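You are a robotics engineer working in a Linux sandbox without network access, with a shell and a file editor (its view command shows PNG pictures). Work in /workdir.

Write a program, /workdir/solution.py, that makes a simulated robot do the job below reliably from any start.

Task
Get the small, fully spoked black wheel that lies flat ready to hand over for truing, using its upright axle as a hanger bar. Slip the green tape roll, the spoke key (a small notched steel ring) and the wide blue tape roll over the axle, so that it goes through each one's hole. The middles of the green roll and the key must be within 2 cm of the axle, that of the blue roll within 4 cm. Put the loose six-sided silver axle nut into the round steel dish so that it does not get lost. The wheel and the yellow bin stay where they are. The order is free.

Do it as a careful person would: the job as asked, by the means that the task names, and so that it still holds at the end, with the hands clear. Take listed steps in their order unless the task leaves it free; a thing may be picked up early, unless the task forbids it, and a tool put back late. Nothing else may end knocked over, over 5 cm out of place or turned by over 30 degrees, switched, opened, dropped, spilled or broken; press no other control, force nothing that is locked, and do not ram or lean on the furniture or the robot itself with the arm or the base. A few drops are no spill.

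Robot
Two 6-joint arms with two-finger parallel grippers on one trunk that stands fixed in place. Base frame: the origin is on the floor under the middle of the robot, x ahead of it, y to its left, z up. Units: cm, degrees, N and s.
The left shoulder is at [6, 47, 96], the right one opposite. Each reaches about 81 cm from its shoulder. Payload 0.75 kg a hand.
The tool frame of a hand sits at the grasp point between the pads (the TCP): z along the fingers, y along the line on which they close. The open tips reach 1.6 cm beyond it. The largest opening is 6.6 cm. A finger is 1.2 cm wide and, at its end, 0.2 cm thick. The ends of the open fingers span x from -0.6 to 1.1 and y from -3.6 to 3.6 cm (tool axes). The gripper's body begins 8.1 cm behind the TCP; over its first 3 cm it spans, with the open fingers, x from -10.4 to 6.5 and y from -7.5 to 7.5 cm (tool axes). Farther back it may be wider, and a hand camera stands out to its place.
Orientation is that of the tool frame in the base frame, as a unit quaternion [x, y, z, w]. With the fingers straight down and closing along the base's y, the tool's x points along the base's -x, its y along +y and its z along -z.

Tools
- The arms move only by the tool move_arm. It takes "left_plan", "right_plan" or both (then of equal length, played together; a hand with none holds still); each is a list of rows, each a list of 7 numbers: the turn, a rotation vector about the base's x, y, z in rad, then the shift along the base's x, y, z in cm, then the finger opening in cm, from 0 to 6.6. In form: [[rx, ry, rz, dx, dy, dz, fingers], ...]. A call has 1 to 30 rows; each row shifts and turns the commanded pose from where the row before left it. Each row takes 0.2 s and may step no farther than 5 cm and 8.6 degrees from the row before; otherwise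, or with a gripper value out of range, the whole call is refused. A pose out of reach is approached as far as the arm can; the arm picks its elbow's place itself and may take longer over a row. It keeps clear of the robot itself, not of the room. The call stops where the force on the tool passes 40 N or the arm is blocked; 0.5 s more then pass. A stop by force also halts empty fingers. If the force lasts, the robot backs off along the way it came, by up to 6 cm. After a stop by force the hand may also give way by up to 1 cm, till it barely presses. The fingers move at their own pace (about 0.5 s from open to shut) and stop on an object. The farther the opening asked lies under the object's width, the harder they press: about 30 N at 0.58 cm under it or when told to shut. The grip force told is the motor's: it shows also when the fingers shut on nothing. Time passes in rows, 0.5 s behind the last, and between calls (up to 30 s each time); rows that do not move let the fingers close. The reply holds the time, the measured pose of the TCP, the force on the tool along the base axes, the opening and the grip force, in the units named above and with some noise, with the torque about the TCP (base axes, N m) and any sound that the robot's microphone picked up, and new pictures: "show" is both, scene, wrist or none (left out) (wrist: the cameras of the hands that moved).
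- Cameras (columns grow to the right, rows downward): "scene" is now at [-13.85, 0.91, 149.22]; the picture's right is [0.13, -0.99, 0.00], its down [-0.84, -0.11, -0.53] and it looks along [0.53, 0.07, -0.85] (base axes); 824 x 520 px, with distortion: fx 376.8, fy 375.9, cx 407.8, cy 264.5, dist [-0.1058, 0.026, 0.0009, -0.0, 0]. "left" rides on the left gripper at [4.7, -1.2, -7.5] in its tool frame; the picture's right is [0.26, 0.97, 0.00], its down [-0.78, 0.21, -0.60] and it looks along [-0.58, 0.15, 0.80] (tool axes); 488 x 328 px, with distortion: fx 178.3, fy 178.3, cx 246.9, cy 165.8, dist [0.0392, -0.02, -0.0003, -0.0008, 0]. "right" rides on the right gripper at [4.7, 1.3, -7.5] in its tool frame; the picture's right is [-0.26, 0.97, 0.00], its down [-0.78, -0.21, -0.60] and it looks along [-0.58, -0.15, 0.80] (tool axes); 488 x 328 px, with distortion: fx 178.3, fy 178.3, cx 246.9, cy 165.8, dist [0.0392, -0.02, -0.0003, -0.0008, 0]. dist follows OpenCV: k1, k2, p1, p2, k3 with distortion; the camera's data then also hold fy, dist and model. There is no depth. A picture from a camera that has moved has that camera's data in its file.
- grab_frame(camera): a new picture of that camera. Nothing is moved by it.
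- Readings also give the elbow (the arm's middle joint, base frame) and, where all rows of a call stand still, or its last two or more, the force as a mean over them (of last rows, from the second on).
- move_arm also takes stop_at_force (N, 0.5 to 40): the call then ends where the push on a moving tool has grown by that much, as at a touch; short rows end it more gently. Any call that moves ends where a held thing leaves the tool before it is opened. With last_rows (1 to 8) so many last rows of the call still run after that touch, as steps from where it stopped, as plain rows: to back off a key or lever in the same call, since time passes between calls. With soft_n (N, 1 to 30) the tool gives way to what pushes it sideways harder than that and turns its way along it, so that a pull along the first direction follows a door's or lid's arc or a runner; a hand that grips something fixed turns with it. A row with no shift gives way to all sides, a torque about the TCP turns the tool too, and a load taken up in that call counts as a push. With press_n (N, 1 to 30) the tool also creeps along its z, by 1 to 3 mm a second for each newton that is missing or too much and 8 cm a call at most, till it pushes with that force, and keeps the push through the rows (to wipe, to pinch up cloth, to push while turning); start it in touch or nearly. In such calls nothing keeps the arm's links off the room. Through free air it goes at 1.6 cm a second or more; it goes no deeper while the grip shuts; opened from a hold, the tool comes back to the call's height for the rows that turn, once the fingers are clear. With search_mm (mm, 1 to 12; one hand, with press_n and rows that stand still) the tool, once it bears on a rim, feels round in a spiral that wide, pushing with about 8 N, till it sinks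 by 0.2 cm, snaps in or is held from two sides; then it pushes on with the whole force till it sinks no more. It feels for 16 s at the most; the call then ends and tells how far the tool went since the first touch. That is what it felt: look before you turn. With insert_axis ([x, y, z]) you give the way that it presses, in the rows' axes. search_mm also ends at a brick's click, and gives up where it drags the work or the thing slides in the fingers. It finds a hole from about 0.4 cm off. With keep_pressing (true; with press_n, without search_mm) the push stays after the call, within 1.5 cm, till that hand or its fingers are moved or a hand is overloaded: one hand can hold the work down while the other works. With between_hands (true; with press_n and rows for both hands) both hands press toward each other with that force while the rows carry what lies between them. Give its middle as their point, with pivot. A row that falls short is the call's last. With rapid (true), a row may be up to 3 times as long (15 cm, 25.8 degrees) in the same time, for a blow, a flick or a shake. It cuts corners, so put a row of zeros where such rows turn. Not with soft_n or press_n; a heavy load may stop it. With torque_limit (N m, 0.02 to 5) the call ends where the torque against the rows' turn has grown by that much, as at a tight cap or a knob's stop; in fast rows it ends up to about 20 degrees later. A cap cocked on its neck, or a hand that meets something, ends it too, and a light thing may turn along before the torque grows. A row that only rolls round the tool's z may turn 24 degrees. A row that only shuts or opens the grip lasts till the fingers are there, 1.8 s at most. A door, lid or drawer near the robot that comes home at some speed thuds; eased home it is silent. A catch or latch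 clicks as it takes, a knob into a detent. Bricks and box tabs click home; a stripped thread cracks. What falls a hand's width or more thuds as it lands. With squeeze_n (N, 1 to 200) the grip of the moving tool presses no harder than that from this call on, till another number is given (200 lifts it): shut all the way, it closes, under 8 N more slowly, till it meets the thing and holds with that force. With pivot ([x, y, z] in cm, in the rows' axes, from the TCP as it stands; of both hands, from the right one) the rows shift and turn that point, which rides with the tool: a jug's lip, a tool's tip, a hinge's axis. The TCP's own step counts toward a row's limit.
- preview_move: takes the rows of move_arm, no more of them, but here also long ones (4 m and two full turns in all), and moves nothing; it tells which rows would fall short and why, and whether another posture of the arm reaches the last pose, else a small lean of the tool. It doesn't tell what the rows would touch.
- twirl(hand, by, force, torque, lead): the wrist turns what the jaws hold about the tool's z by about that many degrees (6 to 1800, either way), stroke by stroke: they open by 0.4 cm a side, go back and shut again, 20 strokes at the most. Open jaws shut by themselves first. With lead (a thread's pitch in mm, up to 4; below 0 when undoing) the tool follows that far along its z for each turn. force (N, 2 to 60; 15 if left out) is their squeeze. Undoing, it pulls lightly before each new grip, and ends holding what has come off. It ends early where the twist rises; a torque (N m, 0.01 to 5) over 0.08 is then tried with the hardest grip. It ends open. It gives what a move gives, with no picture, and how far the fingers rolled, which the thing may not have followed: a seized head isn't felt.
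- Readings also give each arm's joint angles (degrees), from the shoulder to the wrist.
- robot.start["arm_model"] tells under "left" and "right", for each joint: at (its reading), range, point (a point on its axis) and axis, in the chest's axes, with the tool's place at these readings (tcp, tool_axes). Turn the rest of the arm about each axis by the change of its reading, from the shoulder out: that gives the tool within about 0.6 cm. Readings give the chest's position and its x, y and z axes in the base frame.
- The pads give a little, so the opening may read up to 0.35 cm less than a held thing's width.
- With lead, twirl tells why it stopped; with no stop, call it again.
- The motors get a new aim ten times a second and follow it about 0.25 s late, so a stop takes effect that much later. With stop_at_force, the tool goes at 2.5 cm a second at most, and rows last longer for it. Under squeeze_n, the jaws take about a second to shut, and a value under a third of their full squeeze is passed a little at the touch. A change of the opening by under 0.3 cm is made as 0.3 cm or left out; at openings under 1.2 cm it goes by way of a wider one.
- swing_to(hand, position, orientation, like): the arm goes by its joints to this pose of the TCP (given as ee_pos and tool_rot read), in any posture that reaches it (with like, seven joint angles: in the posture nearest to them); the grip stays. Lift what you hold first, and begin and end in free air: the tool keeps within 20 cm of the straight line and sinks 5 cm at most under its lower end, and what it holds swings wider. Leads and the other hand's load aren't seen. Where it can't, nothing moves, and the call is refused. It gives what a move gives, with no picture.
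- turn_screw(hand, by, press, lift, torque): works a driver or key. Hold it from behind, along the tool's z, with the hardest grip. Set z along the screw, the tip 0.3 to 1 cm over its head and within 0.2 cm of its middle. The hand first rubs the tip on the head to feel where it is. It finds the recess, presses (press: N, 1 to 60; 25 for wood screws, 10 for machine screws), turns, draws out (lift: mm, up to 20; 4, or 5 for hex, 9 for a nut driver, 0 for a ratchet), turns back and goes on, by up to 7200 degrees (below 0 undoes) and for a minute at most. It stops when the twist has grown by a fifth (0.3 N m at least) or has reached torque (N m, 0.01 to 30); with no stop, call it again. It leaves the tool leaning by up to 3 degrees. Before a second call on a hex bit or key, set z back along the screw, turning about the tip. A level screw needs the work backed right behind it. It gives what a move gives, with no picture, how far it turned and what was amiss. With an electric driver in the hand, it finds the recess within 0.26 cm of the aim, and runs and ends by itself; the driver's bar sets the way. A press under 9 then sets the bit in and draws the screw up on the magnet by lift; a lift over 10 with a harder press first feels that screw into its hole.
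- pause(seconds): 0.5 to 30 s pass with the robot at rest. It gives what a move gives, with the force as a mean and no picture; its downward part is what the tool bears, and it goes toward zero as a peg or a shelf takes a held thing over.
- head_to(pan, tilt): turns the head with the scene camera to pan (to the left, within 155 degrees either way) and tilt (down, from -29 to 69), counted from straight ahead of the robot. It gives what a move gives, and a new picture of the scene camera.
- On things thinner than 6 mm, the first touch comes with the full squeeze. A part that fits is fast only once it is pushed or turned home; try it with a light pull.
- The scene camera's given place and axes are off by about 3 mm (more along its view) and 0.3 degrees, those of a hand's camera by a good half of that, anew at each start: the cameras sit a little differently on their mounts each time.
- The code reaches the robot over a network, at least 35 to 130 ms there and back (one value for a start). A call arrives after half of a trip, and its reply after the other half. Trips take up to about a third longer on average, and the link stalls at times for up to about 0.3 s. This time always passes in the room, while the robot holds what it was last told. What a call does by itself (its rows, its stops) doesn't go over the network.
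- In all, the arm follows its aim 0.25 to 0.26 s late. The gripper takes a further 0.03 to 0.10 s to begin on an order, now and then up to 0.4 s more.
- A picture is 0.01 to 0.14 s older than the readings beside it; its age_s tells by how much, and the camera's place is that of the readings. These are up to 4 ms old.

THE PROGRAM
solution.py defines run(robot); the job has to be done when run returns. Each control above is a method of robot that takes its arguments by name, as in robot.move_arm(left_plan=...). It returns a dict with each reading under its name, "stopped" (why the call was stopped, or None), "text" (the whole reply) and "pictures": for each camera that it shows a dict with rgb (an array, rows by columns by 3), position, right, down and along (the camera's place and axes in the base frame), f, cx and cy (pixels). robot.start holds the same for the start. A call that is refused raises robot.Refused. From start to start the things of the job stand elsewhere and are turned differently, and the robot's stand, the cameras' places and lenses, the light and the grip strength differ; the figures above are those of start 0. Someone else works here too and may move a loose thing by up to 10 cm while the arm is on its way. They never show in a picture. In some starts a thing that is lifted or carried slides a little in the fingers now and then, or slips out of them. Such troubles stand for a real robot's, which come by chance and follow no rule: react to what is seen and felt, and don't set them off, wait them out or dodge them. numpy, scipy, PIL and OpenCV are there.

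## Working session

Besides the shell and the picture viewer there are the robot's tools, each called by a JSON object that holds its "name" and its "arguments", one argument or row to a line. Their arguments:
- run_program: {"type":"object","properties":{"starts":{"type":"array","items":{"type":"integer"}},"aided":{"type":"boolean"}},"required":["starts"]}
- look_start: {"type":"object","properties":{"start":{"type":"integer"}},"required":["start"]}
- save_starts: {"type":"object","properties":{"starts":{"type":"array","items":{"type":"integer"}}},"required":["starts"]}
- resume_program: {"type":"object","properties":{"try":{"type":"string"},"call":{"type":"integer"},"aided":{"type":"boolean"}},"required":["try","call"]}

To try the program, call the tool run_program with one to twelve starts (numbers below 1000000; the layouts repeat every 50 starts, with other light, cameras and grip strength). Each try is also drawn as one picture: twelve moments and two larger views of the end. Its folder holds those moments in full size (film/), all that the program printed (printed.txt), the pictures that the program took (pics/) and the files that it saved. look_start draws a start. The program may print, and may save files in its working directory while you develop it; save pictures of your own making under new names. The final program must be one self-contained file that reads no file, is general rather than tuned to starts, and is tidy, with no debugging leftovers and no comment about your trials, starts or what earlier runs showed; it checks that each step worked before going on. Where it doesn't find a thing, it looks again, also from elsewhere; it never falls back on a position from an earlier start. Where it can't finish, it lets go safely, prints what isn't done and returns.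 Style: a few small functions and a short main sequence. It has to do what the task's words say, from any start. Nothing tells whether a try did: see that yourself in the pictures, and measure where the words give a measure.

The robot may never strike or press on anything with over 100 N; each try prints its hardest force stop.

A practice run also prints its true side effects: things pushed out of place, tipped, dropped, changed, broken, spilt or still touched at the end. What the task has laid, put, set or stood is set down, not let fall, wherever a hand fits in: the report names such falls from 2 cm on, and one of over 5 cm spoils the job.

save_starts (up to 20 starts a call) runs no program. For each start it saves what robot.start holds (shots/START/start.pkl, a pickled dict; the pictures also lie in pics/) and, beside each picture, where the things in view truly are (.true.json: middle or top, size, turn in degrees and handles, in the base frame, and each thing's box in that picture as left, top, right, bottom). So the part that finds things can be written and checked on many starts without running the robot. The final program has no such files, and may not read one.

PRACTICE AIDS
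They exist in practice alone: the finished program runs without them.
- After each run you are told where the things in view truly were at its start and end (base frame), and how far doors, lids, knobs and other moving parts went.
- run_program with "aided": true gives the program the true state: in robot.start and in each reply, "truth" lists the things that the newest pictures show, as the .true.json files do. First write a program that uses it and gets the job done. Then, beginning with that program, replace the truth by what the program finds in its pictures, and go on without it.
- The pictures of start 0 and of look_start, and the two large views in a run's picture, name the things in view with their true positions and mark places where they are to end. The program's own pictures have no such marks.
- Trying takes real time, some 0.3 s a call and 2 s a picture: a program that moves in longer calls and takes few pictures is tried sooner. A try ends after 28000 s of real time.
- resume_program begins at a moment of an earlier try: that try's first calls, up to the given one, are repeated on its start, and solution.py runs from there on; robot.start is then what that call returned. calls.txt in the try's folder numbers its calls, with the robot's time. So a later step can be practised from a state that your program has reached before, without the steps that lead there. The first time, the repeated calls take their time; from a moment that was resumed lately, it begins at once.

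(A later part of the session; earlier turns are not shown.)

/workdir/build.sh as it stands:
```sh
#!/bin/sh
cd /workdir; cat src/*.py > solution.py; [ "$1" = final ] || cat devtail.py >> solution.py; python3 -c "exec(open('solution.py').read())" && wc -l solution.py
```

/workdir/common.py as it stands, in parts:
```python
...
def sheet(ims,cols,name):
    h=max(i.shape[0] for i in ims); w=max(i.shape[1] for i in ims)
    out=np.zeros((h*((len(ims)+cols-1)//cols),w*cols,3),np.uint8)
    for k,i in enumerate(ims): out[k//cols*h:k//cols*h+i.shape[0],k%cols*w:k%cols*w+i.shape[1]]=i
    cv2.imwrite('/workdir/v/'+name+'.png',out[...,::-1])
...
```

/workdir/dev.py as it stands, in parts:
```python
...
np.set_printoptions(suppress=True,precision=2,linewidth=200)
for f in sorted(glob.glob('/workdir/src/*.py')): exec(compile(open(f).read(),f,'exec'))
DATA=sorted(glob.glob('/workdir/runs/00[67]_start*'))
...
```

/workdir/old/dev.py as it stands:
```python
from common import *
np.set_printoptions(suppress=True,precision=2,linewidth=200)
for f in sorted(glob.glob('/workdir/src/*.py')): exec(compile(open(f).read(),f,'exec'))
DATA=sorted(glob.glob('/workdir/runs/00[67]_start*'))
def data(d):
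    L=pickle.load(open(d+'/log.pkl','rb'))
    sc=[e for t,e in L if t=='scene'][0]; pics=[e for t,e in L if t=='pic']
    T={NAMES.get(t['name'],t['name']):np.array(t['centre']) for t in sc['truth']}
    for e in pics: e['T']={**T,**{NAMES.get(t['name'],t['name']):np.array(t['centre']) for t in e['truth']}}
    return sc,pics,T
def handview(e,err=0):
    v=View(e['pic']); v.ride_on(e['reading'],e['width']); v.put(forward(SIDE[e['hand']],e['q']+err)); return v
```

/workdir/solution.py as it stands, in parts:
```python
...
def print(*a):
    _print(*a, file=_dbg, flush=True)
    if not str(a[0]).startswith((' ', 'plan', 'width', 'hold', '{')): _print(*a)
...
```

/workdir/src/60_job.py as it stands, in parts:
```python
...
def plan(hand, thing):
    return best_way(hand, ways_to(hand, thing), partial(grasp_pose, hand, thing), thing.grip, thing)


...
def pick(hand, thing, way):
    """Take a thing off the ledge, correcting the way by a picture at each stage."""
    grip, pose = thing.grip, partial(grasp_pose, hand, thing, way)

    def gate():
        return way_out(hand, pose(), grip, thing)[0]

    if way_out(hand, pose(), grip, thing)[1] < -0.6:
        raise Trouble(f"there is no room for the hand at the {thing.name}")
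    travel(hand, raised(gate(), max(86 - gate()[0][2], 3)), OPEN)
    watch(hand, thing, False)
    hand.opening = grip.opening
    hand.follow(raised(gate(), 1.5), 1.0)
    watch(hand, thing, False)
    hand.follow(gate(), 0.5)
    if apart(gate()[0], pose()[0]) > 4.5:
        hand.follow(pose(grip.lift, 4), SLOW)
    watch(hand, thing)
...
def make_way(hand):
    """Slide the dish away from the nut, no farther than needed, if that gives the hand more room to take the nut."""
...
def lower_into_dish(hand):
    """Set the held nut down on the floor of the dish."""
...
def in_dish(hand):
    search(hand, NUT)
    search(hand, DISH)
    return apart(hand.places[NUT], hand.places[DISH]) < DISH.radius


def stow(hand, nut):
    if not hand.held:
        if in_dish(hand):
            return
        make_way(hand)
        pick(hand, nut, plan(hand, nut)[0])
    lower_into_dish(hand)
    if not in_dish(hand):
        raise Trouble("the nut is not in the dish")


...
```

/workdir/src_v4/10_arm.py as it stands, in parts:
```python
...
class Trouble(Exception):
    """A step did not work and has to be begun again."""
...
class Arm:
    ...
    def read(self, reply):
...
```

View /workdir/v/a.png

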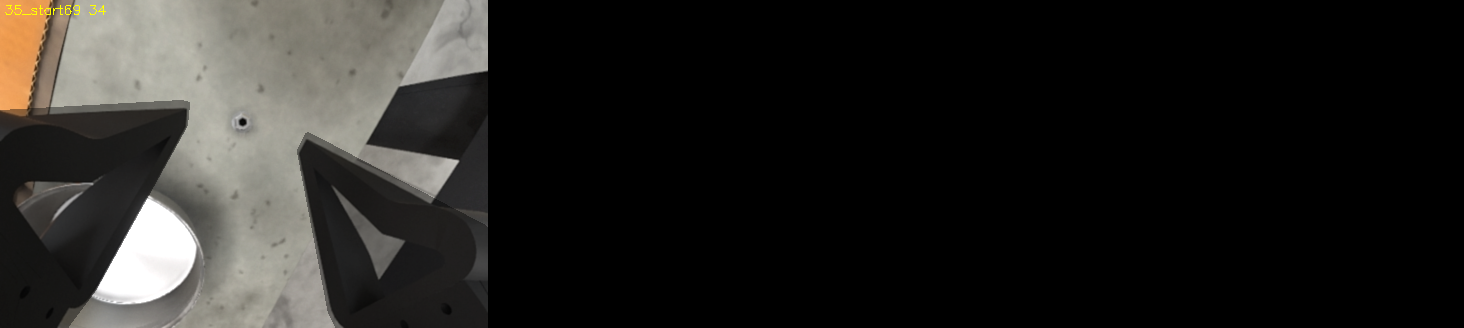

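```bash
cd /workdir; python3 - <<'E'
def sub(f,*pairs):
    p='/workdir/src/'+f; s=open(p).read()
    for a,b in pairs:
        assert s.count(a)==1,(f,a)
        s=s.replace(a,b)
    open(p,'w').write(s)
sub('60_job.py',("""< -0.6:
        raise Trouble(f"there is no room""","""< -0.6:
        hand.places = dict.fromkeys(hand.places)
        raise Trouble(f"there is no room"""),
("""def stow(hand, nut):
    if not hand.held:
        if in_dish(hand):
            return
        make_way(hand)
        pick(hand, nut, plan(hand, nut)[0])
    lower_into_dish(hand)
""","""def stow(hand, nut):
    \"\"\"Bring the nut into the dish, unless it was brought before and lies there.\"\"\"
    if not hand.held:
        if in_dish(hand) and nut in hand.brought:
            return
        make_way(hand)
        pick(hand, nut, plan(hand, nut)[0])
    hand.brought.add(nut)
    lower_into_dish(hand)
"""))
E
./build.sh
```

```text
1151 solution.py
```

{"name": "run_program", "arguments": {
  "starts": [83,84,85,87,88,89,100,101,102,104,106,136],
  "aided": true
}}

```text
start 83: the program ran to its end; ended at 237 s after 144 calls; force stops 0; side effects: none; picture: runs/036_start83/film.png
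truly, at the start (base frame, cm): front axle nut middle [39.1, 36.5, 78.4], turned -3.0 degrees; steel parts dish middle [53.2, 54.4, 80.1], turned 161.0 degrees; insulating tape middle [35.0, -34.9, 78.9], turned 147.0 degrees; small laced wheel middle [45.0, -5.0, 92.8], turned -90.0 degrees; spoke key middle [53.7, -19.7, 78.4], turned 53.0 degrees; masking tape middle [49.7, -39.0, 79.2], turned -85.0 degrees; parts bin middle [45.0, -5.0, 84.2], turned -90.0 degrees
truly, at the end (base frame, cm): front axle nut middle [53.6, 52.8, 79.8], turned -2.0 degrees; steel parts dish middle [53.2, 54.4, 80.1], turned 161.0 degrees; insulating tape middle [44.6, -5.0, 97.7], turned 147.0 degrees; small laced wheel middle [45.0, -5.0, 92.8], turned -90.0 degrees; spoke key middle [44.4, -5.1, 99.2], turned 65.0 degrees; masking tape middle [44.9, -4.8, 96.9], turned -69.0 degrees; reflector bag middle [63.3, -41.4, 81.1], turned -90.0 degrees; spanner middle [43.0, -70.0, 78.4], turned -8.0 degrees
done

start 84: the program ran to its end; ended at 240 s after 149 calls; force stops 0; side effects: none; picture: runs/036_start84/film.png
truly, at the start (base frame, cm): front axle nut middle [39.1, 15.3, 78.4], turned -117.0 degrees; steel parts dish middle [42.5, 38.0, 80.1], turned 177.0 degrees; insulating tape middle [28.9, -38.2, 78.9], turned -49.0 degrees; small laced wheel middle [40.0, -5.0, 92.8], turned -90.0 degrees; spoke key middle [45.6, -48.9, 78.4], turned 54.0 degrees; masking tape middle [40.0, -59.8, 79.2], turned -90.0 degrees; parts bin middle [40.0, -5.0, 84.2], turned -90.0 degrees
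truly, at the end (base frame, cm): front axle nut middle [43.0, 36.6, 79.8], turned -124.0 degrees; steel parts dish middle [42.5, 38.0, 80.1], turned 177.0 degrees; insulating tape middle [39.6, -5.1, 97.7], turned -65.0 degrees; small laced wheel middle [40.0, -5.0, 92.8], turned -90.0 degrees; spoke key middle [39.4, -5.0, 99.2], turned 78.0 degrees; masking tape middle [39.6, -5.0, 96.9], turned -68.0 degrees; reflector bag middle [58.2, -41.4, 81.1], turned -90.0 degrees; spanner middle [38.0, -70.0, 78.4], turned -8.0 degrees
again: the spoke key is not where it was
done

start 85: the program ran to its end; ended at 224 s after 139 calls; force stops 0; side effects: none; picture: runs/036_start85/film.png
truly, at the start (base frame, cm): front axle nut middle [50.4, 25.0, 78.4], turned 2.0 degrees; steel parts dish middle [34.2, 28.8, 80.1], turned -85.0 degrees; insulating tape middle [31.4, -30.2, 78.9], turned -105.0 degrees; small laced wheel middle [40.0, -5.0, 92.8], turned -90.0 degrees; spoke key middle [44.8, -27.1, 78.4], turned -53.0 degrees; masking tape middle [40.9, -47.8, 79.2], turned 80.0 degrees; parts bin middle [40.0, -5.0, 84.2], turned -90.0 degrees
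truly, at the end (base frame, cm): front axle nut middle [34.1, 27.0, 79.8], turned -26.0 degrees; steel parts dish middle [34.2, 28.8, 80.1], turned -85.0 degrees; insulating tape middle [40.2, -5.0, 97.9], turned -120.0 degrees; small laced wheel middle [40.0, -5.0, 92.8], turned -90.0 degrees; spoke key middle [40.4, -4.6, 99.3], turned -59.0 degrees; masking tape middle [40.0, -4.9, 96.9], turned 93.0 degrees; reflector bag middle [58.3, -41.4, 81.1], turned -90.0 degrees; spanner middle [38.0, -70.0, 78.4], turned -8.0 degrees
done

start 87: the program ran to its end; ended at 221 s after 129 calls; force stops 0; side effects: none; picture: runs/036_start87/film.png
truly, at the start (base frame, cm): front axle nut middle [36.2, 29.7, 78.4], turned 139.0 degrees; steel parts dish middle [34.7, 47.4, 80.1], turned -127.0 degrees; insulating tape middle [34.9, -31.8, 78.9], turned -175.0 degrees; small laced wheel middle [40.0, -5.0, 92.8], turned -90.0 degrees; spoke key middle [49.1, -42.7, 78.4], turned 160.0 degrees; masking tape middle [36.1, -48.9, 79.2], turned -174.0 degrees; parts bin middle [40.0, -5.0, 84.2], turned -90.0 degrees
truly, at the end (base frame, cm): front axle nut middle [35.6, 45.7, 79.8], turned -151.0 degrees; steel parts dish middle [34.7, 47.4, 80.1], turned -127.0 degrees; insulating tape middle [39.8, -5.0, 97.8], turned -180.0 degrees; small laced wheel middle [40.0, -5.0, 92.8], turned -90.0 degrees; spoke key middle [39.7, -4.6, 99.2], turned -166.0 degrees; masking tape middle [39.8, -4.7, 96.9], turned -163.0 degrees; reflector bag middle [58.3, -41.4, 81.1], turned -90.0 degrees; spanner middle [38.0, -70.0, 78.4], turned -8.0 degrees
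done

start 88: the program ran to its end; ended at 220 s after 130 calls; force stops 0; side effects: none; picture: runs/036_start88/film.png
truly, at the start (base frame, cm): front axle nut middle [35.5, 16.4, 78.4], turned -9.0 degrees; steel parts dish middle [38.4, 33.6, 80.1], turned 171.0 degrees; insulating tape middle [41.2, -48.5, 78.9], turned 2.0 degrees; small laced wheel middle [40.0, -10.0, 92.8], turned -90.0 degrees; spoke key middle [37.6, -39.5, 78.4], turned 85.0 degrees; masking tape middle [40.0, -59.1, 79.2], turned -90.0 degrees; parts bin middle [40.0, -10.0, 84.2], turned -90.0 degrees; nipple tray middle [40.5, 77.0, 78.8], turned -90.0 degrees
truly, at the end (base frame, cm): front axle nut middle [38.8, 32.2, 79.8], turned -9.0 degrees; steel parts dish middle [38.4, 33.6, 80.1], turned 171.0 degrees; insulating tape middle [40.1, -9.7, 97.8], turned 18.0 degrees; small laced wheel middle [40.0, -10.0, 92.8], turned -90.0 degrees; spoke key middle [40.2, -9.5, 99.2], turned 102.0 degrees; masking tape middle [39.6, -9.9, 96.9], turned -61.0 degrees; reflector bag middle [58.2, -46.4, 81.1], turned -90.0 degrees; spanner middle [38.0, -75.0, 78.4], turned -8.0 degrees
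done

start 89: the program ran to its end; ended at 221 s after 140 calls; force stops 0; side effects: none; picture: runs/036_start89/film.png
truly, at the start (base frame, cm): front axle nut middle [38.4, 31.7, 78.4], turned 77.0 degrees; steel parts dish middle [46.8, 45.0, 80.1], turned -93.0 degrees; insulating tape middle [40.6, -23.8, 78.9], turned -159.0 degrees; small laced wheel middle [50.0, -5.0, 92.8], turned -90.0 degrees; spoke key middle [50.0, -36.7, 78.4], turned -144.0 degrees; masking tape middle [48.3, -51.0, 79.2], turned 99.0 degrees; parts bin middle [50.0, -5.0, 84.2], turned -90.0 degrees
truly, at the end (base frame, cm): front axle nut middle [47.4, 43.5, 79.8], turned 60.0 degrees; steel parts dish middle [46.8, 45.0, 80.1], turned -93.0 degrees; insulating tape middle [50.3, -5.1, 97.9], turned -149.0 degrees; small laced wheel middle [50.0, -5.0, 92.8], turned -90.0 degrees; spoke key middle [50.6, -4.9, 99.3], turned -133.0 degrees; masking tape middle [50.2, -4.9, 96.9], turned 110.0 degrees; reflector bag middle [68.3, -41.4, 81.1], turned -90.0 degrees; spanner middle [48.0, -70.0, 78.4], turned -8.0 degrees
done

start 100: the program ran to its end; ended at 220 s after 133 calls; force stops 0; side effects: none; picture: runs/036_start100/film.png
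truly, at the start (base frame, cm): front axle nut middle [60.5, 26.3, 78.4], turned -144.0 degrees; steel parts dish middle [50.9, 40.3, 80.1], turned -53.0 degrees; insulating tape middle [51.0, -24.6, 78.9], turned 44.0 degrees; small laced wheel middle [50.0, 0.0, 92.8], turned -90.0 degrees; spoke key middle [59.1, -40.0, 78.4], turned -95.0 degrees; masking tape middle [42.5, -41.8, 79.2], turned -27.0 degrees; parts bin middle [50.0, 0.0, 84.2], turned -90.0 degrees
truly, at the end (base frame, cm): front axle nut middle [51.7, 38.8, 79.8], turned -154.0 degrees; steel parts dish middle [50.9, 40.3, 80.1], turned -53.0 degrees; insulating tape middle [50.0, 0.2, 97.9], turned 48.0 degrees; small laced wheel middle [50.0, 0.0, 92.8], turned -90.0 degrees; spoke key middle [50.1, 0.5, 99.2], turned -65.0 degrees; masking tape middle [50.2, 0.5, 96.9], turned -15.0 degrees; reflector bag middle [68.3, -36.4, 81.1], turned -90.0 degrees; spanner middle [48.0, -65.0, 78.4], turned -8.0 degrees
done

start 101: the program ran to its end; ended at 234 s after 141 calls; force stops 0; side effects: none; picture: runs/036_start101/film.png
truly, at the start (base frame, cm): front axle nut middle [45.8, 26.8, 78.4], turned 92.0 degrees; steel parts dish middle [37.2, 46.9, 80.1], turned 76.0 degrees; insulating tape middle [48.3, -41.8, 78.9], turned -12.0 degrees; small laced wheel middle [45.0, -5.0, 92.8], turned -90.0 degrees; spoke key middle [47.3, -26.8, 78.4], turned -75.0 degrees; masking tape middle [45.0, -52.3, 79.2], turned -90.0 degrees; parts bin middle [45.0, -5.0, 84.2], turned -90.0 degrees
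truly, at the end (base frame, cm): front axle nut middle [38.0, 45.6, 79.8], turned 117.0 degrees; steel parts dish middle [37.2, 46.9, 80.1], turned 76.0 degrees; insulating tape middle [45.3, -4.8, 97.7], turned 1.0 degrees; small laced wheel middle [45.0, -5.0, 92.8], turned -90.0 degrees; spoke key middle [45.4, -4.7, 99.2], turned -92.0 degrees; masking tape middle [45.1, -5.0, 96.9], turned -65.0 degrees; reflector bag middle [63.2, -41.4, 81.1], turned -90.0 degrees; spanner middle [43.0, -70.0, 78.4], turned -8.0 degrees
again: the green tape roll is not where it was
done

start 102: the program ran to its end; ended at 235 s after 141 calls; force stops 0; side effects: none; picture: runs/036_start102/film.png
truly, at the start (base frame, cm): front axle nut middle [60.3, 43.9, 78.4], turned 148.0 degrees; steel parts dish middle [44.7, 41.0, 80.1], turned 56.0 degrees; insulating tape middle [43.8, -18.6, 78.9], turned 162.0 degrees; small laced wheel middle [50.0, -5.0, 92.8], turned -90.0 degrees; spoke key middle [56.9, -26.1, 78.4], turned -43.0 degrees; masking tape middle [46.0, -41.7, 79.2], turned -106.0 degrees; parts bin middle [50.0, -5.0, 84.2], turned -90.0 degrees
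truly, at the end (base frame, cm): front axle nut middle [45.6, 39.3, 79.8], turned 120.0 degrees; steel parts dish middle [44.7, 41.0, 80.1], turned 56.0 degrees; insulating tape middle [50.1, -4.7, 97.8], turned 164.0 degrees; small laced wheel middle [50.0, -5.0, 92.8], turned -90.0 degrees; spoke key middle [50.2, -4.5, 99.2], turned -59.0 degrees; masking tape middle [49.9, -4.6, 96.9], turned -95.0 degrees; reflector bag middle [68.2, -41.4, 81.1], turned -90.0 degrees; spanner middle [48.0, -70.0, 78.4], turned -8.0 degrees
done

start 104: the program ran to its end; ended at 217 s after 134 calls; force stops 0; side effects: none; picture: runs/036_start104/film.png
truly, at the start (base frame, cm): front axle nut middle [53.8, 20.1, 78.4], turned 125.0 degrees; steel parts dish middle [48.6, 48.3, 80.1], turned 100.0 degrees; insulating tape middle [40.9, -25.0, 78.9], turned 11.0 degrees; small laced wheel middle [50.0, -5.0, 92.8], turned -90.0 degrees; spoke key middle [56.1, -25.9, 78.4], turned -132.0 degrees; masking tape middle [53.8, -38.3, 79.2], turned 171.0 degrees; parts bin middle [50.0, -5.0, 84.2], turned -90.0 degrees
truly, at the end (base frame, cm): front axle nut middle [49.1, 46.8, 79.8], turned 118.0 degrees; steel parts dish middle [48.6, 48.3, 80.1], turned 100.0 degrees; insulating tape middle [50.1, -4.7, 97.7], turned 8.0 degrees; small laced wheel middle [50.0, -5.0, 92.8], turned -90.0 degrees; spoke key middle [50.1, -4.5, 99.2], turned -151.0 degrees; masking tape middle [49.8, -5.0, 96.9], turned 177.0 degrees; reflector bag middle [68.3, -41.4, 81.1], turned -90.0 degrees; spanner middle [48.0, -70.0, 78.4], turned -8.0 degrees
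again: the blue tape roll is not where it was
done

start 106: the program ran to its end; ended at 228 s after 141 calls; force stops 0; side effects: none; picture: runs/036_start106/film.png
truly, at the start (base frame, cm): front axle nut middle [59.1, 47.0, 78.4], turned 165.0 degrees; steel parts dish middle [44.8, 57.4, 80.1], turned -33.0 degrees; insulating tape middle [49.7, -23.3, 78.9], turned -33.0 degrees; small laced wheel middle [50.0, -5.0, 92.8], turned -90.0 degrees; spoke key middle [59.5, -23.9, 78.4], turned 33.0 degrees; masking tape middle [45.7, -46.2, 79.2], turned 25.0 degrees; parts bin middle [50.0, -5.0, 84.2], turned -90.0 degrees
truly, at the end (base frame, cm): front axle nut middle [45.7, 55.9, 79.8], turned 121.0 degrees; steel parts dish middle [44.8, 57.4, 80.1], turned -33.0 degrees; insulating tape middle [50.3, -4.8, 97.8], turned -29.0 degrees; small laced wheel middle [50.0, -5.0, 92.8], turned -90.0 degrees; spoke key middle [50.5, -4.7, 99.2], turned 45.0 degrees; masking tape middle [50.0, -4.5, 96.9], turned 41.0 degrees; reflector bag middle [68.2, -41.4, 81.1], turned -90.0 degrees; spanner middle [48.0, -70.0, 78.4], turned -8.0 degrees
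truly, parts that move: bleed button slides from 0 (shut) to 4 (open) mm: -0 at the start, -0 to -0 on the way, -0 at the end
done

start 136: the program ran to its end; ended at 281 s after 169 calls; force stops 0; side effects: none; picture: runs/036_start136/film.png
truly, at the start (base frame, cm): front axle nut middle [44.0, 16.1, 78.4], turned 156.0 degrees; steel parts dish middle [44.8, 26.7, 80.1], turned -88.0 degrees; insulating tape middle [36.7, -30.2, 78.9], turned 54.0 degrees; small laced wheel middle [45.0, 0.0, 92.8], turned -90.0 degrees; spoke key middle [51.9, -23.2, 78.4], turned 40.0 degrees; masking tape middle [45.0, -48.0, 79.2], turned -90.0 degrees; parts bin middle [45.0, 0.0, 84.2], turned -90.0 degrees
truly, at the end (base frame, cm): front axle nut middle [45.4, 25.6, 79.8], turned -175.0 degrees; steel parts dish middle [44.4, 26.9, 80.1], turned -88.0 degrees; insulating tape middle [45.1, 0.6, 97.8], turned 63.0 degrees; small laced wheel middle [45.0, 0.0, 92.8], turned -90.0 degrees; spoke key middle [45.1, 0.6, 99.3], turned 51.0 degrees; masking tape middle [44.8, 0.3, 96.9], turned -65.0 degrees; reflector bag middle [63.3, -36.4, 81.1], turned -90.0 degrees; spanner middle [43.0, -65.0, 78.4], turned -8.0 degrees
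done
```

```bash
cd /workdir; cp -r src src_v5; ./build.sh final; python3 - <<'E'
import ast,re,collections
src=open('/workdir/solution.py').read(); t=ast.parse(src)
names=collections.Counter(re.findall(r'[A-Za-z_]\w*',src))
defs=[n.name for n in ast.walk(t) if isinstance(n,(ast.FunctionDef,ast.ClassDef))]
defs+=[n.id for n in ast.walk(t) if isinstance(n,ast.Name) and isinstance(n.ctx,ast.Store)]
defs+=[n.attr for n in ast.walk(t) if isinstance(n,ast.Attribute) and isinstance(n.ctx,ast.Store)]
defs+=[a.asname or a.name for n in ast.walk(t) if isinstance(n,(ast.Import,ast.ImportFrom)) for a in n.names]
print('unused:',sorted({d for d in defs if names[d]<2}))
print('longest functions:',sorted(((n.end_lineno-n.lineno+1,n.name) for n in ast.walk(t) if isinstance(n,ast.FunctionDef)),reverse=True)[:5])
E
grep -n -i 'truth\|open(\|pickle\|debug\|print(\|start [0-9]\|trial\|TODO' solution.py; tail -32 solution.py
```

```text
1063 solution.py
unused: ['run']
longest functions: [(34, 'pick'), (27, 'matches'), (20, 'slip_over_axle'), (20, 'fit_outline'), (19, 'room')]
1045:            print(f"again: {trouble}")
1053:        print(f"NOT DONE: nothing could be begun, as {trouble}")
1063:    print("NOT DONE: " + ", ".join(undone) if undone else "done")


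def attempt(step, hand, thing=None):
    """Do a step, beginning again after any trouble. Tells whether it worked."""
    for _ in range(8):
        try:
            if hand.held and (hand.held.thing == DISH or not hand.holds()):
                let_go(hand, hand.held.thing.grip.opening, hand.held.thing.grip.lift)
            if hand.held and hand.held.thing != thing:
                put_back(hand)
            step(hand, thing)
            return True
        except (Trouble, ValueError, hand.robot.Refused) as trouble:
            print(f"again: {trouble}")
    return False


def run(robot):
    try:
        left, right = set_up(robot)
    except (Trouble, robot.Refused) as trouble:
        print(f"NOT DONE: nothing could be begun, as {trouble}")
        return
    for ring in HUNG:
        attempt(hang, right, ring)
    done = {f"hanging the {ring.name} on the axle": attempt(hang, right, ring) for ring in HUNG}
    done["clearing the right hand"] = attempt(withdraw, right)
    done["putting the nut into the dish"] = attempt(stow, left, NUT)
    done["leaving the dish in its place"] = attempt(bring_back, left, DISH)
    done["clearing the left hand"] = attempt(withdraw, left)
    undone = [what for what, worked in done.items() if not worked]
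    print("NOT DONE: " + ", ".join(undone) if undone else "done")
```

{"name": "run_program", "arguments": {
  "starts": [40,41,42,43,44,45,46,47,48,49]
}}

```text
start 40: the program ran to its end; ended at 238 s after 141 calls; force stops 0; side effects: none; picture: runs/037_start40/film.png
truly, at the start (base frame, cm): front axle nut middle [59.5, 3.7, 78.4], turned -67.0 degrees; steel parts dish middle [51.0, 41.0, 80.1], turned 158.0 degrees; insulating tape middle [55.1, -38.1, 78.9], turned -106.0 degrees; small laced wheel middle [50.0, -10.0, 92.8], turned -90.0 degrees; spoke key middle [40.6, -42.1, 78.4], turned 66.0 degrees; masking tape middle [51.3, -55.0, 79.2], turned 30.0 degrees; parts bin middle [50.0, -10.0, 84.2], turned -90.0 degrees
truly, at the end (base frame, cm): front axle nut middle [51.9, 39.7, 79.8], turned -60.0 degrees; steel parts dish middle [51.0, 41.0, 80.1], turned 158.0 degrees; insulating tape middle [50.3, -9.7, 97.8], turned -102.0 degrees; small laced wheel middle [50.0, -10.0, 92.8], turned -90.0 degrees; spoke key middle [50.3, -9.5, 99.3], turned 69.0 degrees; masking tape middle [50.0, -9.7, 96.9], turned 45.0 degrees; reflector bag middle [68.3, -46.4, 81.1], turned -90.0 degrees; spanner middle [48.0, -75.0, 78.4], turned -8.0 degrees
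truly, parts that move: spoke turns from -132 (shut) to 132 (open) degrees: 91.9 at the start, 91.9 to 91.9 on the way, 91.9 at the end; spoke turns from -132 (shut) to 132 (open) degrees: 49.4 at the start, 49.4 to 49.4 on the way, 49.4 at the end; spoke turns from -132 (shut) to 132 (open) degrees: 6 at the start, 6 to 6 on the way, 6 at the end
done

start 41: the program ran to its end; ended at 220 s after 138 calls; force stops 0; side effects: none; picture: runs/037_start41/film.png
truly, at the start (base frame, cm): front axle nut middle [52.7, 13.8, 78.4], turned -56.0 degrees; steel parts dish middle [40.5, 18.0, 80.1], turned 97.0 degrees; insulating tape middle [48.6, -34.8, 78.9], turned -113.0 degrees; small laced wheel middle [45.0, -10.0, 92.8], turned -90.0 degrees; spoke key middle [39.0, -40.6, 78.4], turned -113.0 degrees; masking tape middle [38.6, -55.5, 79.2], turned -20.0 degrees; parts bin middle [45.0, -10.0, 84.2], turned -90.0 degrees; reflector bag middle [63.2, -46.4, 81.1], turned -90.0 degrees
truly, at the end (base frame, cm): front axle nut middle [40.7, 16.3, 79.8], turned -21.0 degrees; steel parts dish middle [40.5, 18.0, 80.1], turned 97.0 degrees; insulating tape middle [45.3, -9.8, 97.8], turned -88.0 degrees; small laced wheel middle [45.0, -10.0, 92.8], turned -90.0 degrees; spoke key middle [45.4, -9.6, 99.2], turned -102.0 degrees; masking tape middle [45.1, -9.8, 96.9], turned -4.0 degrees; reflector bag middle [63.2, -46.4, 81.1], turned -90.0 degrees; spanner middle [43.0, -75.0, 78.4], turned -8.0 degrees
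again: the green tape roll is not where it was
done

start 42: the program ran to its end; ended at 212 s after 131 calls; force stops 0; side effects: none; picture: runs/037_start42/film.png
truly, at the start (base frame, cm): front axle nut middle [47.4, 24.1, 78.4], turned 60.0 degrees; steel parts dish middle [34.0, 35.1, 80.1], turned -9.0 degrees; insulating tape middle [34.4, -23.9, 78.9], turned -54.0 degrees; small laced wheel middle [40.0, -5.0, 92.8], turned -90.0 degrees; spoke key middle [49.1, -27.8, 78.4], turned 19.0 degrees; masking tape middle [43.8, -46.7, 79.2], turned 95.0 degrees; parts bin middle [40.0, -5.0, 84.2], turned -90.0 degrees; reflector bag middle [58.3, -41.4, 81.1], turned -90.0 degrees
truly, at the end (base frame, cm): front axle nut middle [34.4, 33.5, 79.8], turned 46.0 degrees; steel parts dish middle [34.0, 35.1, 80.1], turned -9.0 degrees; insulating tape middle [39.8, -4.8, 97.9], turned -58.0 degrees; small laced wheel middle [40.0, -5.0, 92.8], turned -90.0 degrees; spoke key middle [39.6, -4.6, 99.3], turned 46.0 degrees; masking tape middle [40.1, -4.5, 96.9], turned 110.0 degrees; reflector bag middle [58.3, -41.4, 81.1], turned -90.0 degrees; spanner middle [38.0, -70.0, 78.4], turned -8.0 degrees
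done

start 43: the program ran to its end; ended at 238 s after 144 calls; force stops 0; side effects: none; picture: runs/037_start43/film.png
truly, at the start (base frame, cm): front axle nut middle [50.9, 33.5, 78.4], turned 177.0 degrees; steel parts dish middle [43.5, 61.8, 80.1], turned -65.0 degrees; insulating tape middle [35.6, -14.3, 78.9], turned 55.0 degrees; small laced wheel middle [45.0, 0.0, 92.8], turned -90.0 degrees; spoke key middle [53.3, -15.8, 78.4], turned -57.0 degrees; masking tape middle [45.5, -37.6, 79.2], turned -145.0 degrees; parts bin middle [45.0, 0.0, 84.2], turned -90.0 degrees
truly, at the end (base frame, cm): front axle nut middle [44.3, 60.3, 79.8], turned 178.0 degrees; steel parts dish middle [43.5, 61.8, 80.1], turned -65.0 degrees; insulating tape middle [44.9, 0.1, 97.9], turned 52.0 degrees; small laced wheel middle [45.0, 0.0, 92.8], turned -90.0 degrees; spoke key middle [44.7, 0.1, 99.3], turned -59.0 degrees; masking tape middle [44.8, 0.1, 96.9], turned -132.0 degrees; reflector bag middle [63.2, -36.4, 81.1], turned -90.0 degrees; spanner middle [43.0, -65.0, 78.4], turned -8.0 degrees
truly, parts that move: bleed button slides from 0 (shut) to 4 (open) mm: -0 at the start, -0 to -0 on the way, -0 at the end
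done

start 44: the program ran to its end; ended at 229 s after 133 calls; force stops 0; side effects: none; picture: runs/037_start44/film.png
truly, at the start (base frame, cm): front axle nut middle [60.1, 24.3, 78.4], turned 90.0 degrees; steel parts dish middle [52.5, 49.6, 80.1], turned 59.0 degrees; insulating tape middle [56.8, -31.3, 78.9], turned 81.0 degrees; small laced wheel middle [50.0, -10.0, 92.8], turned -90.0 degrees; spoke key middle [54.2, -49.1, 78.4], turned 112.0 degrees; masking tape middle [40.7, -49.5, 79.2], turned 140.0 degrees; parts bin middle [50.0, -10.0, 84.2], turned -90.0 degrees
truly, at the end (base frame, cm): front axle nut middle [53.3, 47.9, 79.8], turned 83.0 degrees; steel parts dish middle [52.5, 49.6, 80.1], turned 59.0 degrees; insulating tape middle [50.1, -9.7, 97.7], turned 76.0 degrees; small laced wheel middle [50.0, -10.0, 92.8], turned -90.0 degrees; spoke key middle [50.1, -9.5, 99.2], turned 116.0 degrees; masking tape middle [49.8, -10.1, 96.9], turned 150.0 degrees; reflector bag middle [68.3, -46.4, 81.1], turned -90.0 degrees; spanner middle [48.0, -75.0, 78.4], turned -8.0 degrees
done

start 45: the program ran to its end; ended at 221 s after 137 calls; force stops 0; side effects: none; picture: runs/037_start45/film.png
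truly, at the start (base frame, cm): front axle nut middle [61.5, 39.1, 78.4], turned 126.0 degrees; steel parts dish middle [44.6, 31.8, 80.1], turned -168.0 degrees; insulating tape middle [39.5, -34.9, 78.9], turned 171.0 degrees; small laced wheel middle [50.0, 0.0, 92.8], turned -90.0 degrees; spoke key middle [56.8, -19.4, 78.4], turned 12.0 degrees; masking tape middle [53.3, -33.8, 79.2], turned 93.0 degrees; parts bin middle [50.0, 0.0, 84.2], turned -90.0 degrees
truly, at the end (base frame, cm): front axle nut middle [45.2, 30.4, 79.8], turned 86.0 degrees; steel parts dish middle [44.6, 31.8, 80.1], turned -168.0 degrees; insulating tape middle [50.0, 0.3, 97.9], turned 176.0 degrees; small laced wheel middle [50.0, 0.0, 92.8], turned -90.0 degrees; spoke key middle [50.0, 0.6, 99.3], turned 1.0 degrees; masking tape middle [49.9, 0.1, 96.9], turned 104.0 degrees; reflector bag middle [68.3, -36.4, 81.1], turned -90.0 degrees; spanner middle [48.0, -65.0, 78.4], turned -8.0 degrees
done

start 46: the program ran to its end; ended at 218 s after 138 calls; force stops 0; side effects: none; picture: runs/037_start46/film.png
truly, at the start (base frame, cm): front axle nut middle [47.4, 24.8, 78.4], turned -24.0 degrees; steel parts dish middle [41.0, 44.6, 80.1], turned -91.0 degrees; insulating tape middle [40.2, -22.4, 78.9], turned 148.0 degrees; small laced wheel middle [50.0, 0.0, 92.8], turned -90.0 degrees; spoke key middle [51.2, -28.6, 78.4], turned -173.0 degrees; masking tape middle [42.0, -43.3, 79.2], turned -38.0 degrees; parts bin middle [50.0, 0.0, 84.2], turned -90.0 degrees
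truly, at the end (base frame, cm): front axle nut middle [41.9, 43.1, 79.8], turned 3.0 degrees; steel parts dish middle [41.0, 44.6, 80.1], turned -91.0 degrees; insulating tape middle [50.2, -0.1, 97.9], turned 146.0 degrees; small laced wheel middle [50.0, 0.0, 92.8], turned -90.0 degrees; spoke key middle [50.1, 0.1, 99.3], turned -162.0 degrees; masking tape middle [50.0, 0.4, 96.9], turned -54.0 degrees; reflector bag middle [68.3, -36.4, 81.1], turned -90.0 degrees; spanner middle [48.0, -65.0, 78.4], turned -8.0 degrees
again: the blue tape roll is not where it was
done

start 47: the program ran to its end; ended at 214 s after 131 calls; force stops 0; side effects: none; picture: runs/037_start47/film.png
truly, at the start (base frame, cm): front axle nut middle [46.5, 15.3, 78.4], turned -96.0 degrees; steel parts dish middle [37.2, 39.1, 80.1], turned -72.0 degrees; insulating tape middle [33.6, -50.6, 78.9], turned -174.0 degrees; small laced wheel middle [45.0, -5.0, 92.8], turned -90.0 degrees; spoke key middle [51.4, -39.0, 78.4], turned 28.0 degrees; masking tape middle [45.0, -54.7, 79.2], turned -90.0 degrees; parts bin middle [45.0, -5.0, 84.2], turned -90.0 degrees
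truly, at the end (base frame, cm): front axle nut middle [38.0, 38.0, 79.8], turned -61.0 degrees; steel parts dish middle [37.2, 39.1, 80.1], turned -72.0 degrees; insulating tape middle [44.8, -5.1, 97.9], turned -149.0 degrees; small laced wheel middle [45.0, -5.0, 92.8], turned -90.0 degrees; spoke key middle [44.3, -5.1, 99.2], turned 33.0 degrees; masking tape middle [45.0, -4.8, 96.9], turned -80.0 degrees; reflector bag middle [63.2, -41.4, 81.1], turned -90.0 degrees; spanner middle [43.0, -70.0, 78.4], turned -8.0 degrees
again: the blue tape roll is not where it was
done

start 48: the program ran to its end; ended at 257 s after 158 calls; force stops 0; side effects: none; picture: runs/037_start48/film.png
truly, at the start (base frame, cm): front axle nut middle [34.4, 9.1, 78.4], turned 109.0 degrees; steel parts dish middle [41.4, 33.0, 80.1], turned -153.0 degrees; insulating tape middle [28.3, -38.1, 78.9], turned -33.0 degrees; small laced wheel middle [40.0, -5.0, 92.8], turned -90.0 degrees; spoke key middle [42.9, -37.0, 78.4], turned 161.0 degrees; masking tape middle [40.0, -57.2, 79.2], turned -90.0 degrees; parts bin middle [40.0, -5.0, 84.2], turned -90.0 degrees
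truly, at the end (base frame, cm): front axle nut middle [42.0, 31.1, 79.8], turned 107.0 degrees; steel parts dish middle [41.4, 33.0, 80.1], turned -153.0 degrees; insulating tape middle [40.5, -4.6, 97.8], turned -62.0 degrees; small laced wheel middle [40.0, -5.0, 92.8], turned -90.0 degrees; spoke key middle [40.4, -4.5, 99.4], turned 170.0 degrees; masking tape middle [40.1, -4.8, 96.9], turned -66.0 degrees; reflector bag middle [58.2, -41.4, 81.1], turned -90.0 degrees; spanner middle [38.0, -70.0, 78.4], turned -8.0 degrees
again: right arm stopped: stopped in row 6 (right hand): the held thing left the tool; the commanded pose is now the measured one
done

start 49: the program ran to its end; ended at 222 s after 134 calls; force stops 0; side effects: none; picture: runs/037_start49/film.png
truly, at the start (base frame, cm): front axle nut middle [46.5, 30.7, 78.4], turned 63.0 degrees; steel parts dish middle [39.3, 45.5, 80.1], turned -149.0 degrees; insulating tape middle [33.9, -30.3, 78.9], turned -41.0 degrees; small laced wheel middle [45.0, -5.0, 92.8], turned -90.0 degrees; spoke key middle [51.1, -32.7, 78.4], turned 36.0 degrees; masking tape middle [44.9, -44.2, 79.2], turned 76.0 degrees; parts bin middle [45.0, -5.0, 84.2], turned -90.0 degrees
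truly, at the end (base frame, cm): front axle nut middle [40.1, 44.4, 79.8], turned 119.0 degrees; steel parts dish middle [39.3, 45.5, 80.1], turned -149.0 degrees; insulating tape middle [45.1, -4.7, 97.8], turned -44.0 degrees; small laced wheel middle [45.0, -5.0, 92.8], turned -90.0 degrees; spoke key middle [45.3, -4.6, 99.2], turned 51.0 degrees; masking tape middle [44.8, -5.0, 96.9], turned 92.0 degrees; reflector bag middle [63.2, -41.4, 81.1], turned -90.0 degrees; spanner middle [43.0, -70.0, 78.4], turned -8.0 degrees
done
```

```bash
cd /workdir; ls runs/037_start48/film; grep -n -i 'left the tool\|thud\|stop' runs/037_start48/calls.txt | cut -c1-200; wc -l runs/037_start48/calls.txt; cmp solution.py runs/037_start48/solution.py && echo same; python3 - <<'E'
import cv2,glob,numpy as np
ims=[]
for s in range(40,50):
    im=cv2.imread(f'/workdir/runs/037_start{s}/film.png'); ims.append(im)
print(ims[0].shape)
E
```

```text
00_0s.png
01_12s.png
02_31s.png
03_55s.png
04_72s.png
05_89s.png
06_107s.png
07_129s.png
08_155s.png
09_193s.png
10_229s.png
11_257s.png
158 runs/037_start48/calls.txt
same
(1000, 1280, 3)
```

View /workdir/runs/037_start48/film.png

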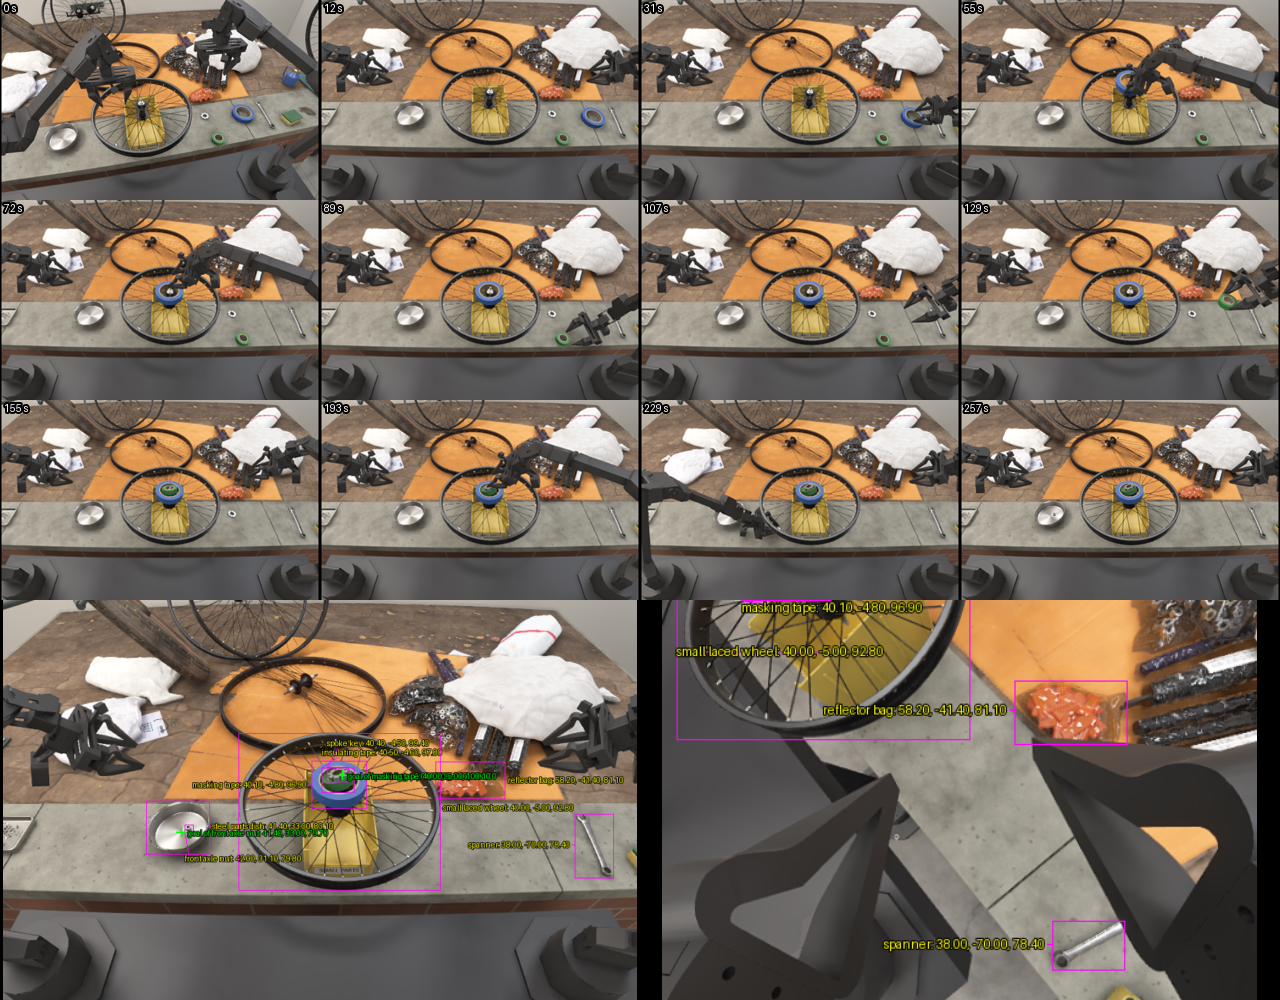

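```bash
cd /workdir; python3 - <<'E'
from dev import *
ims=[]
W={40:(50,-10),41:(45,-10),42:(40,-5),43:(45,0),44:(50,-10),45:(50,0),46:(50,0),47:(45,-5),48:(40,-5),49:(45,-5)}
for s in range(40,50):
    f=sorted(glob.glob(f'runs/037_start{s}/pics/*_right.png'))[-1]
    im=cv2.imread(f)[...,::-1][50:240,160:370]; im=cv2.resize(im,None,fx=1.5,fy=1.5,interpolation=cv2.INTER_CUBIC).copy()
    cv2.putText(im,str(s),(4,16),0,.6,(255,0,0),2); ims.append(im)
sheet(ims,5,'a')
E
```

```text
(no output)
```

View /workdir/v/a.png

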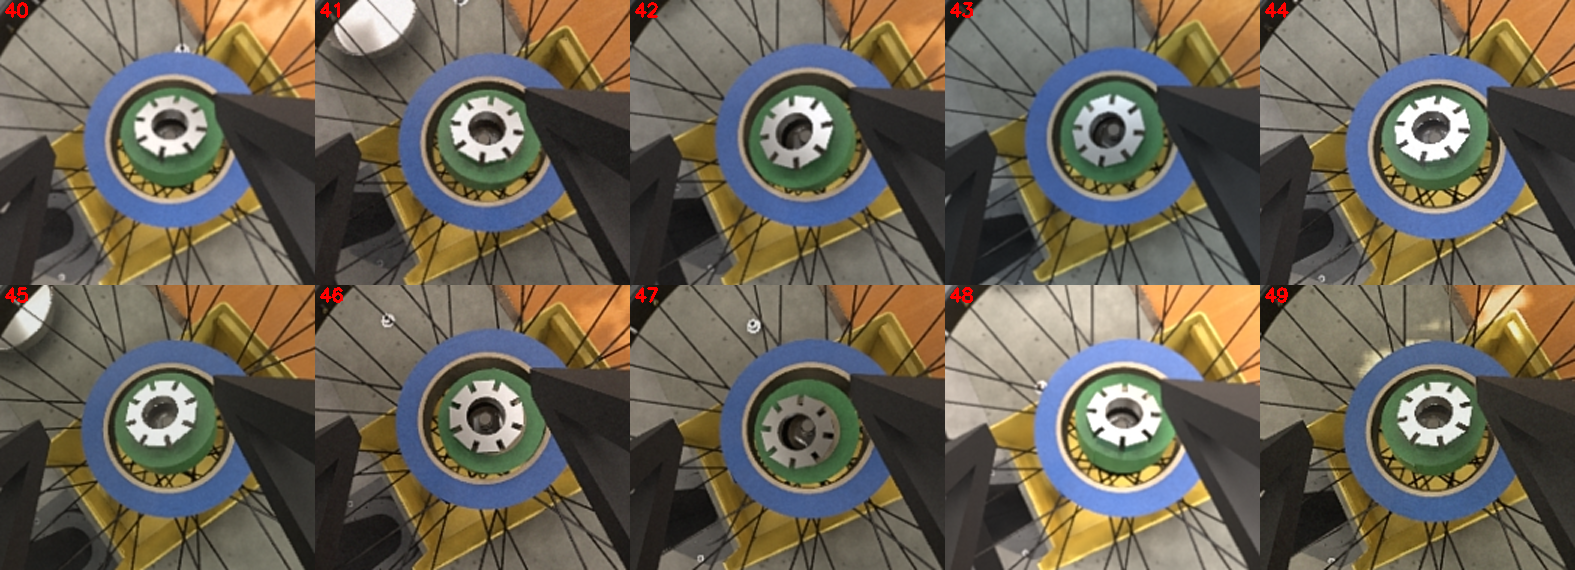

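```bash
cd /workdir && wc -l solution.py && python3 -c "import ast;ast.parse(open('solution.py').read());print('parses')" && grep -nE "truth|open\(|pickle|imwrite|\.save\(" solution.py; tail -40 solution.py; ls -d */ | head -40
```

```text
1063 solution.py
parses
                hand.ledge = ledge
                hand.swing(*station(hand, *PARKED))
            return hands
    raise Trouble("the wheel is not in sight")


def withdraw(hand, _):
    travel(hand, station(hand, *PARKED))


def attempt(step, hand, thing=None):
    """Do a step, beginning again after any trouble. Tells whether it worked."""
    for _ in range(8):
        try:
            if hand.held and (hand.held.thing == DISH or not hand.holds()):
                let_go(hand, hand.held.thing.grip.opening, hand.held.thing.grip.lift)
            if hand.held and hand.held.thing != thing:
                put_back(hand)
            step(hand, thing)
            return True
        except (Trouble, ValueError, hand.robot.Refused) as trouble:
            print(f"again: {trouble}")
    return False


def run(robot):
    try:
        left, right = set_up(robot)
    except (Trouble, robot.Refused) as trouble:
        print(f"NOT DONE: nothing could be begun, as {trouble}")
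        return
    for ring in HUNG:
        attempt(hang, right, ring)
    done = {f"hanging the {ring.name} on the axle": attempt(hang, right, ring) for ring in HUNG}
    done["clearing the right hand"] = attempt(withdraw, right)
    done["putting the nut into the dish"] = attempt(stow, left, NUT)
    done["leaving the dish in its place"] = attempt(bring_back, left, DISH)
    done["clearing the left hand"] = attempt(withdraw, left)
    undone = [what for what, worked in done.items() if not worked]
    print("NOT DONE: " + ", ".join(undone) if undone else "done")
old/
pics/
runs/
shots/
src/
src_v1/
src_v2/
src_v3/
src_v4/
src_v5/
start0/
v/
```

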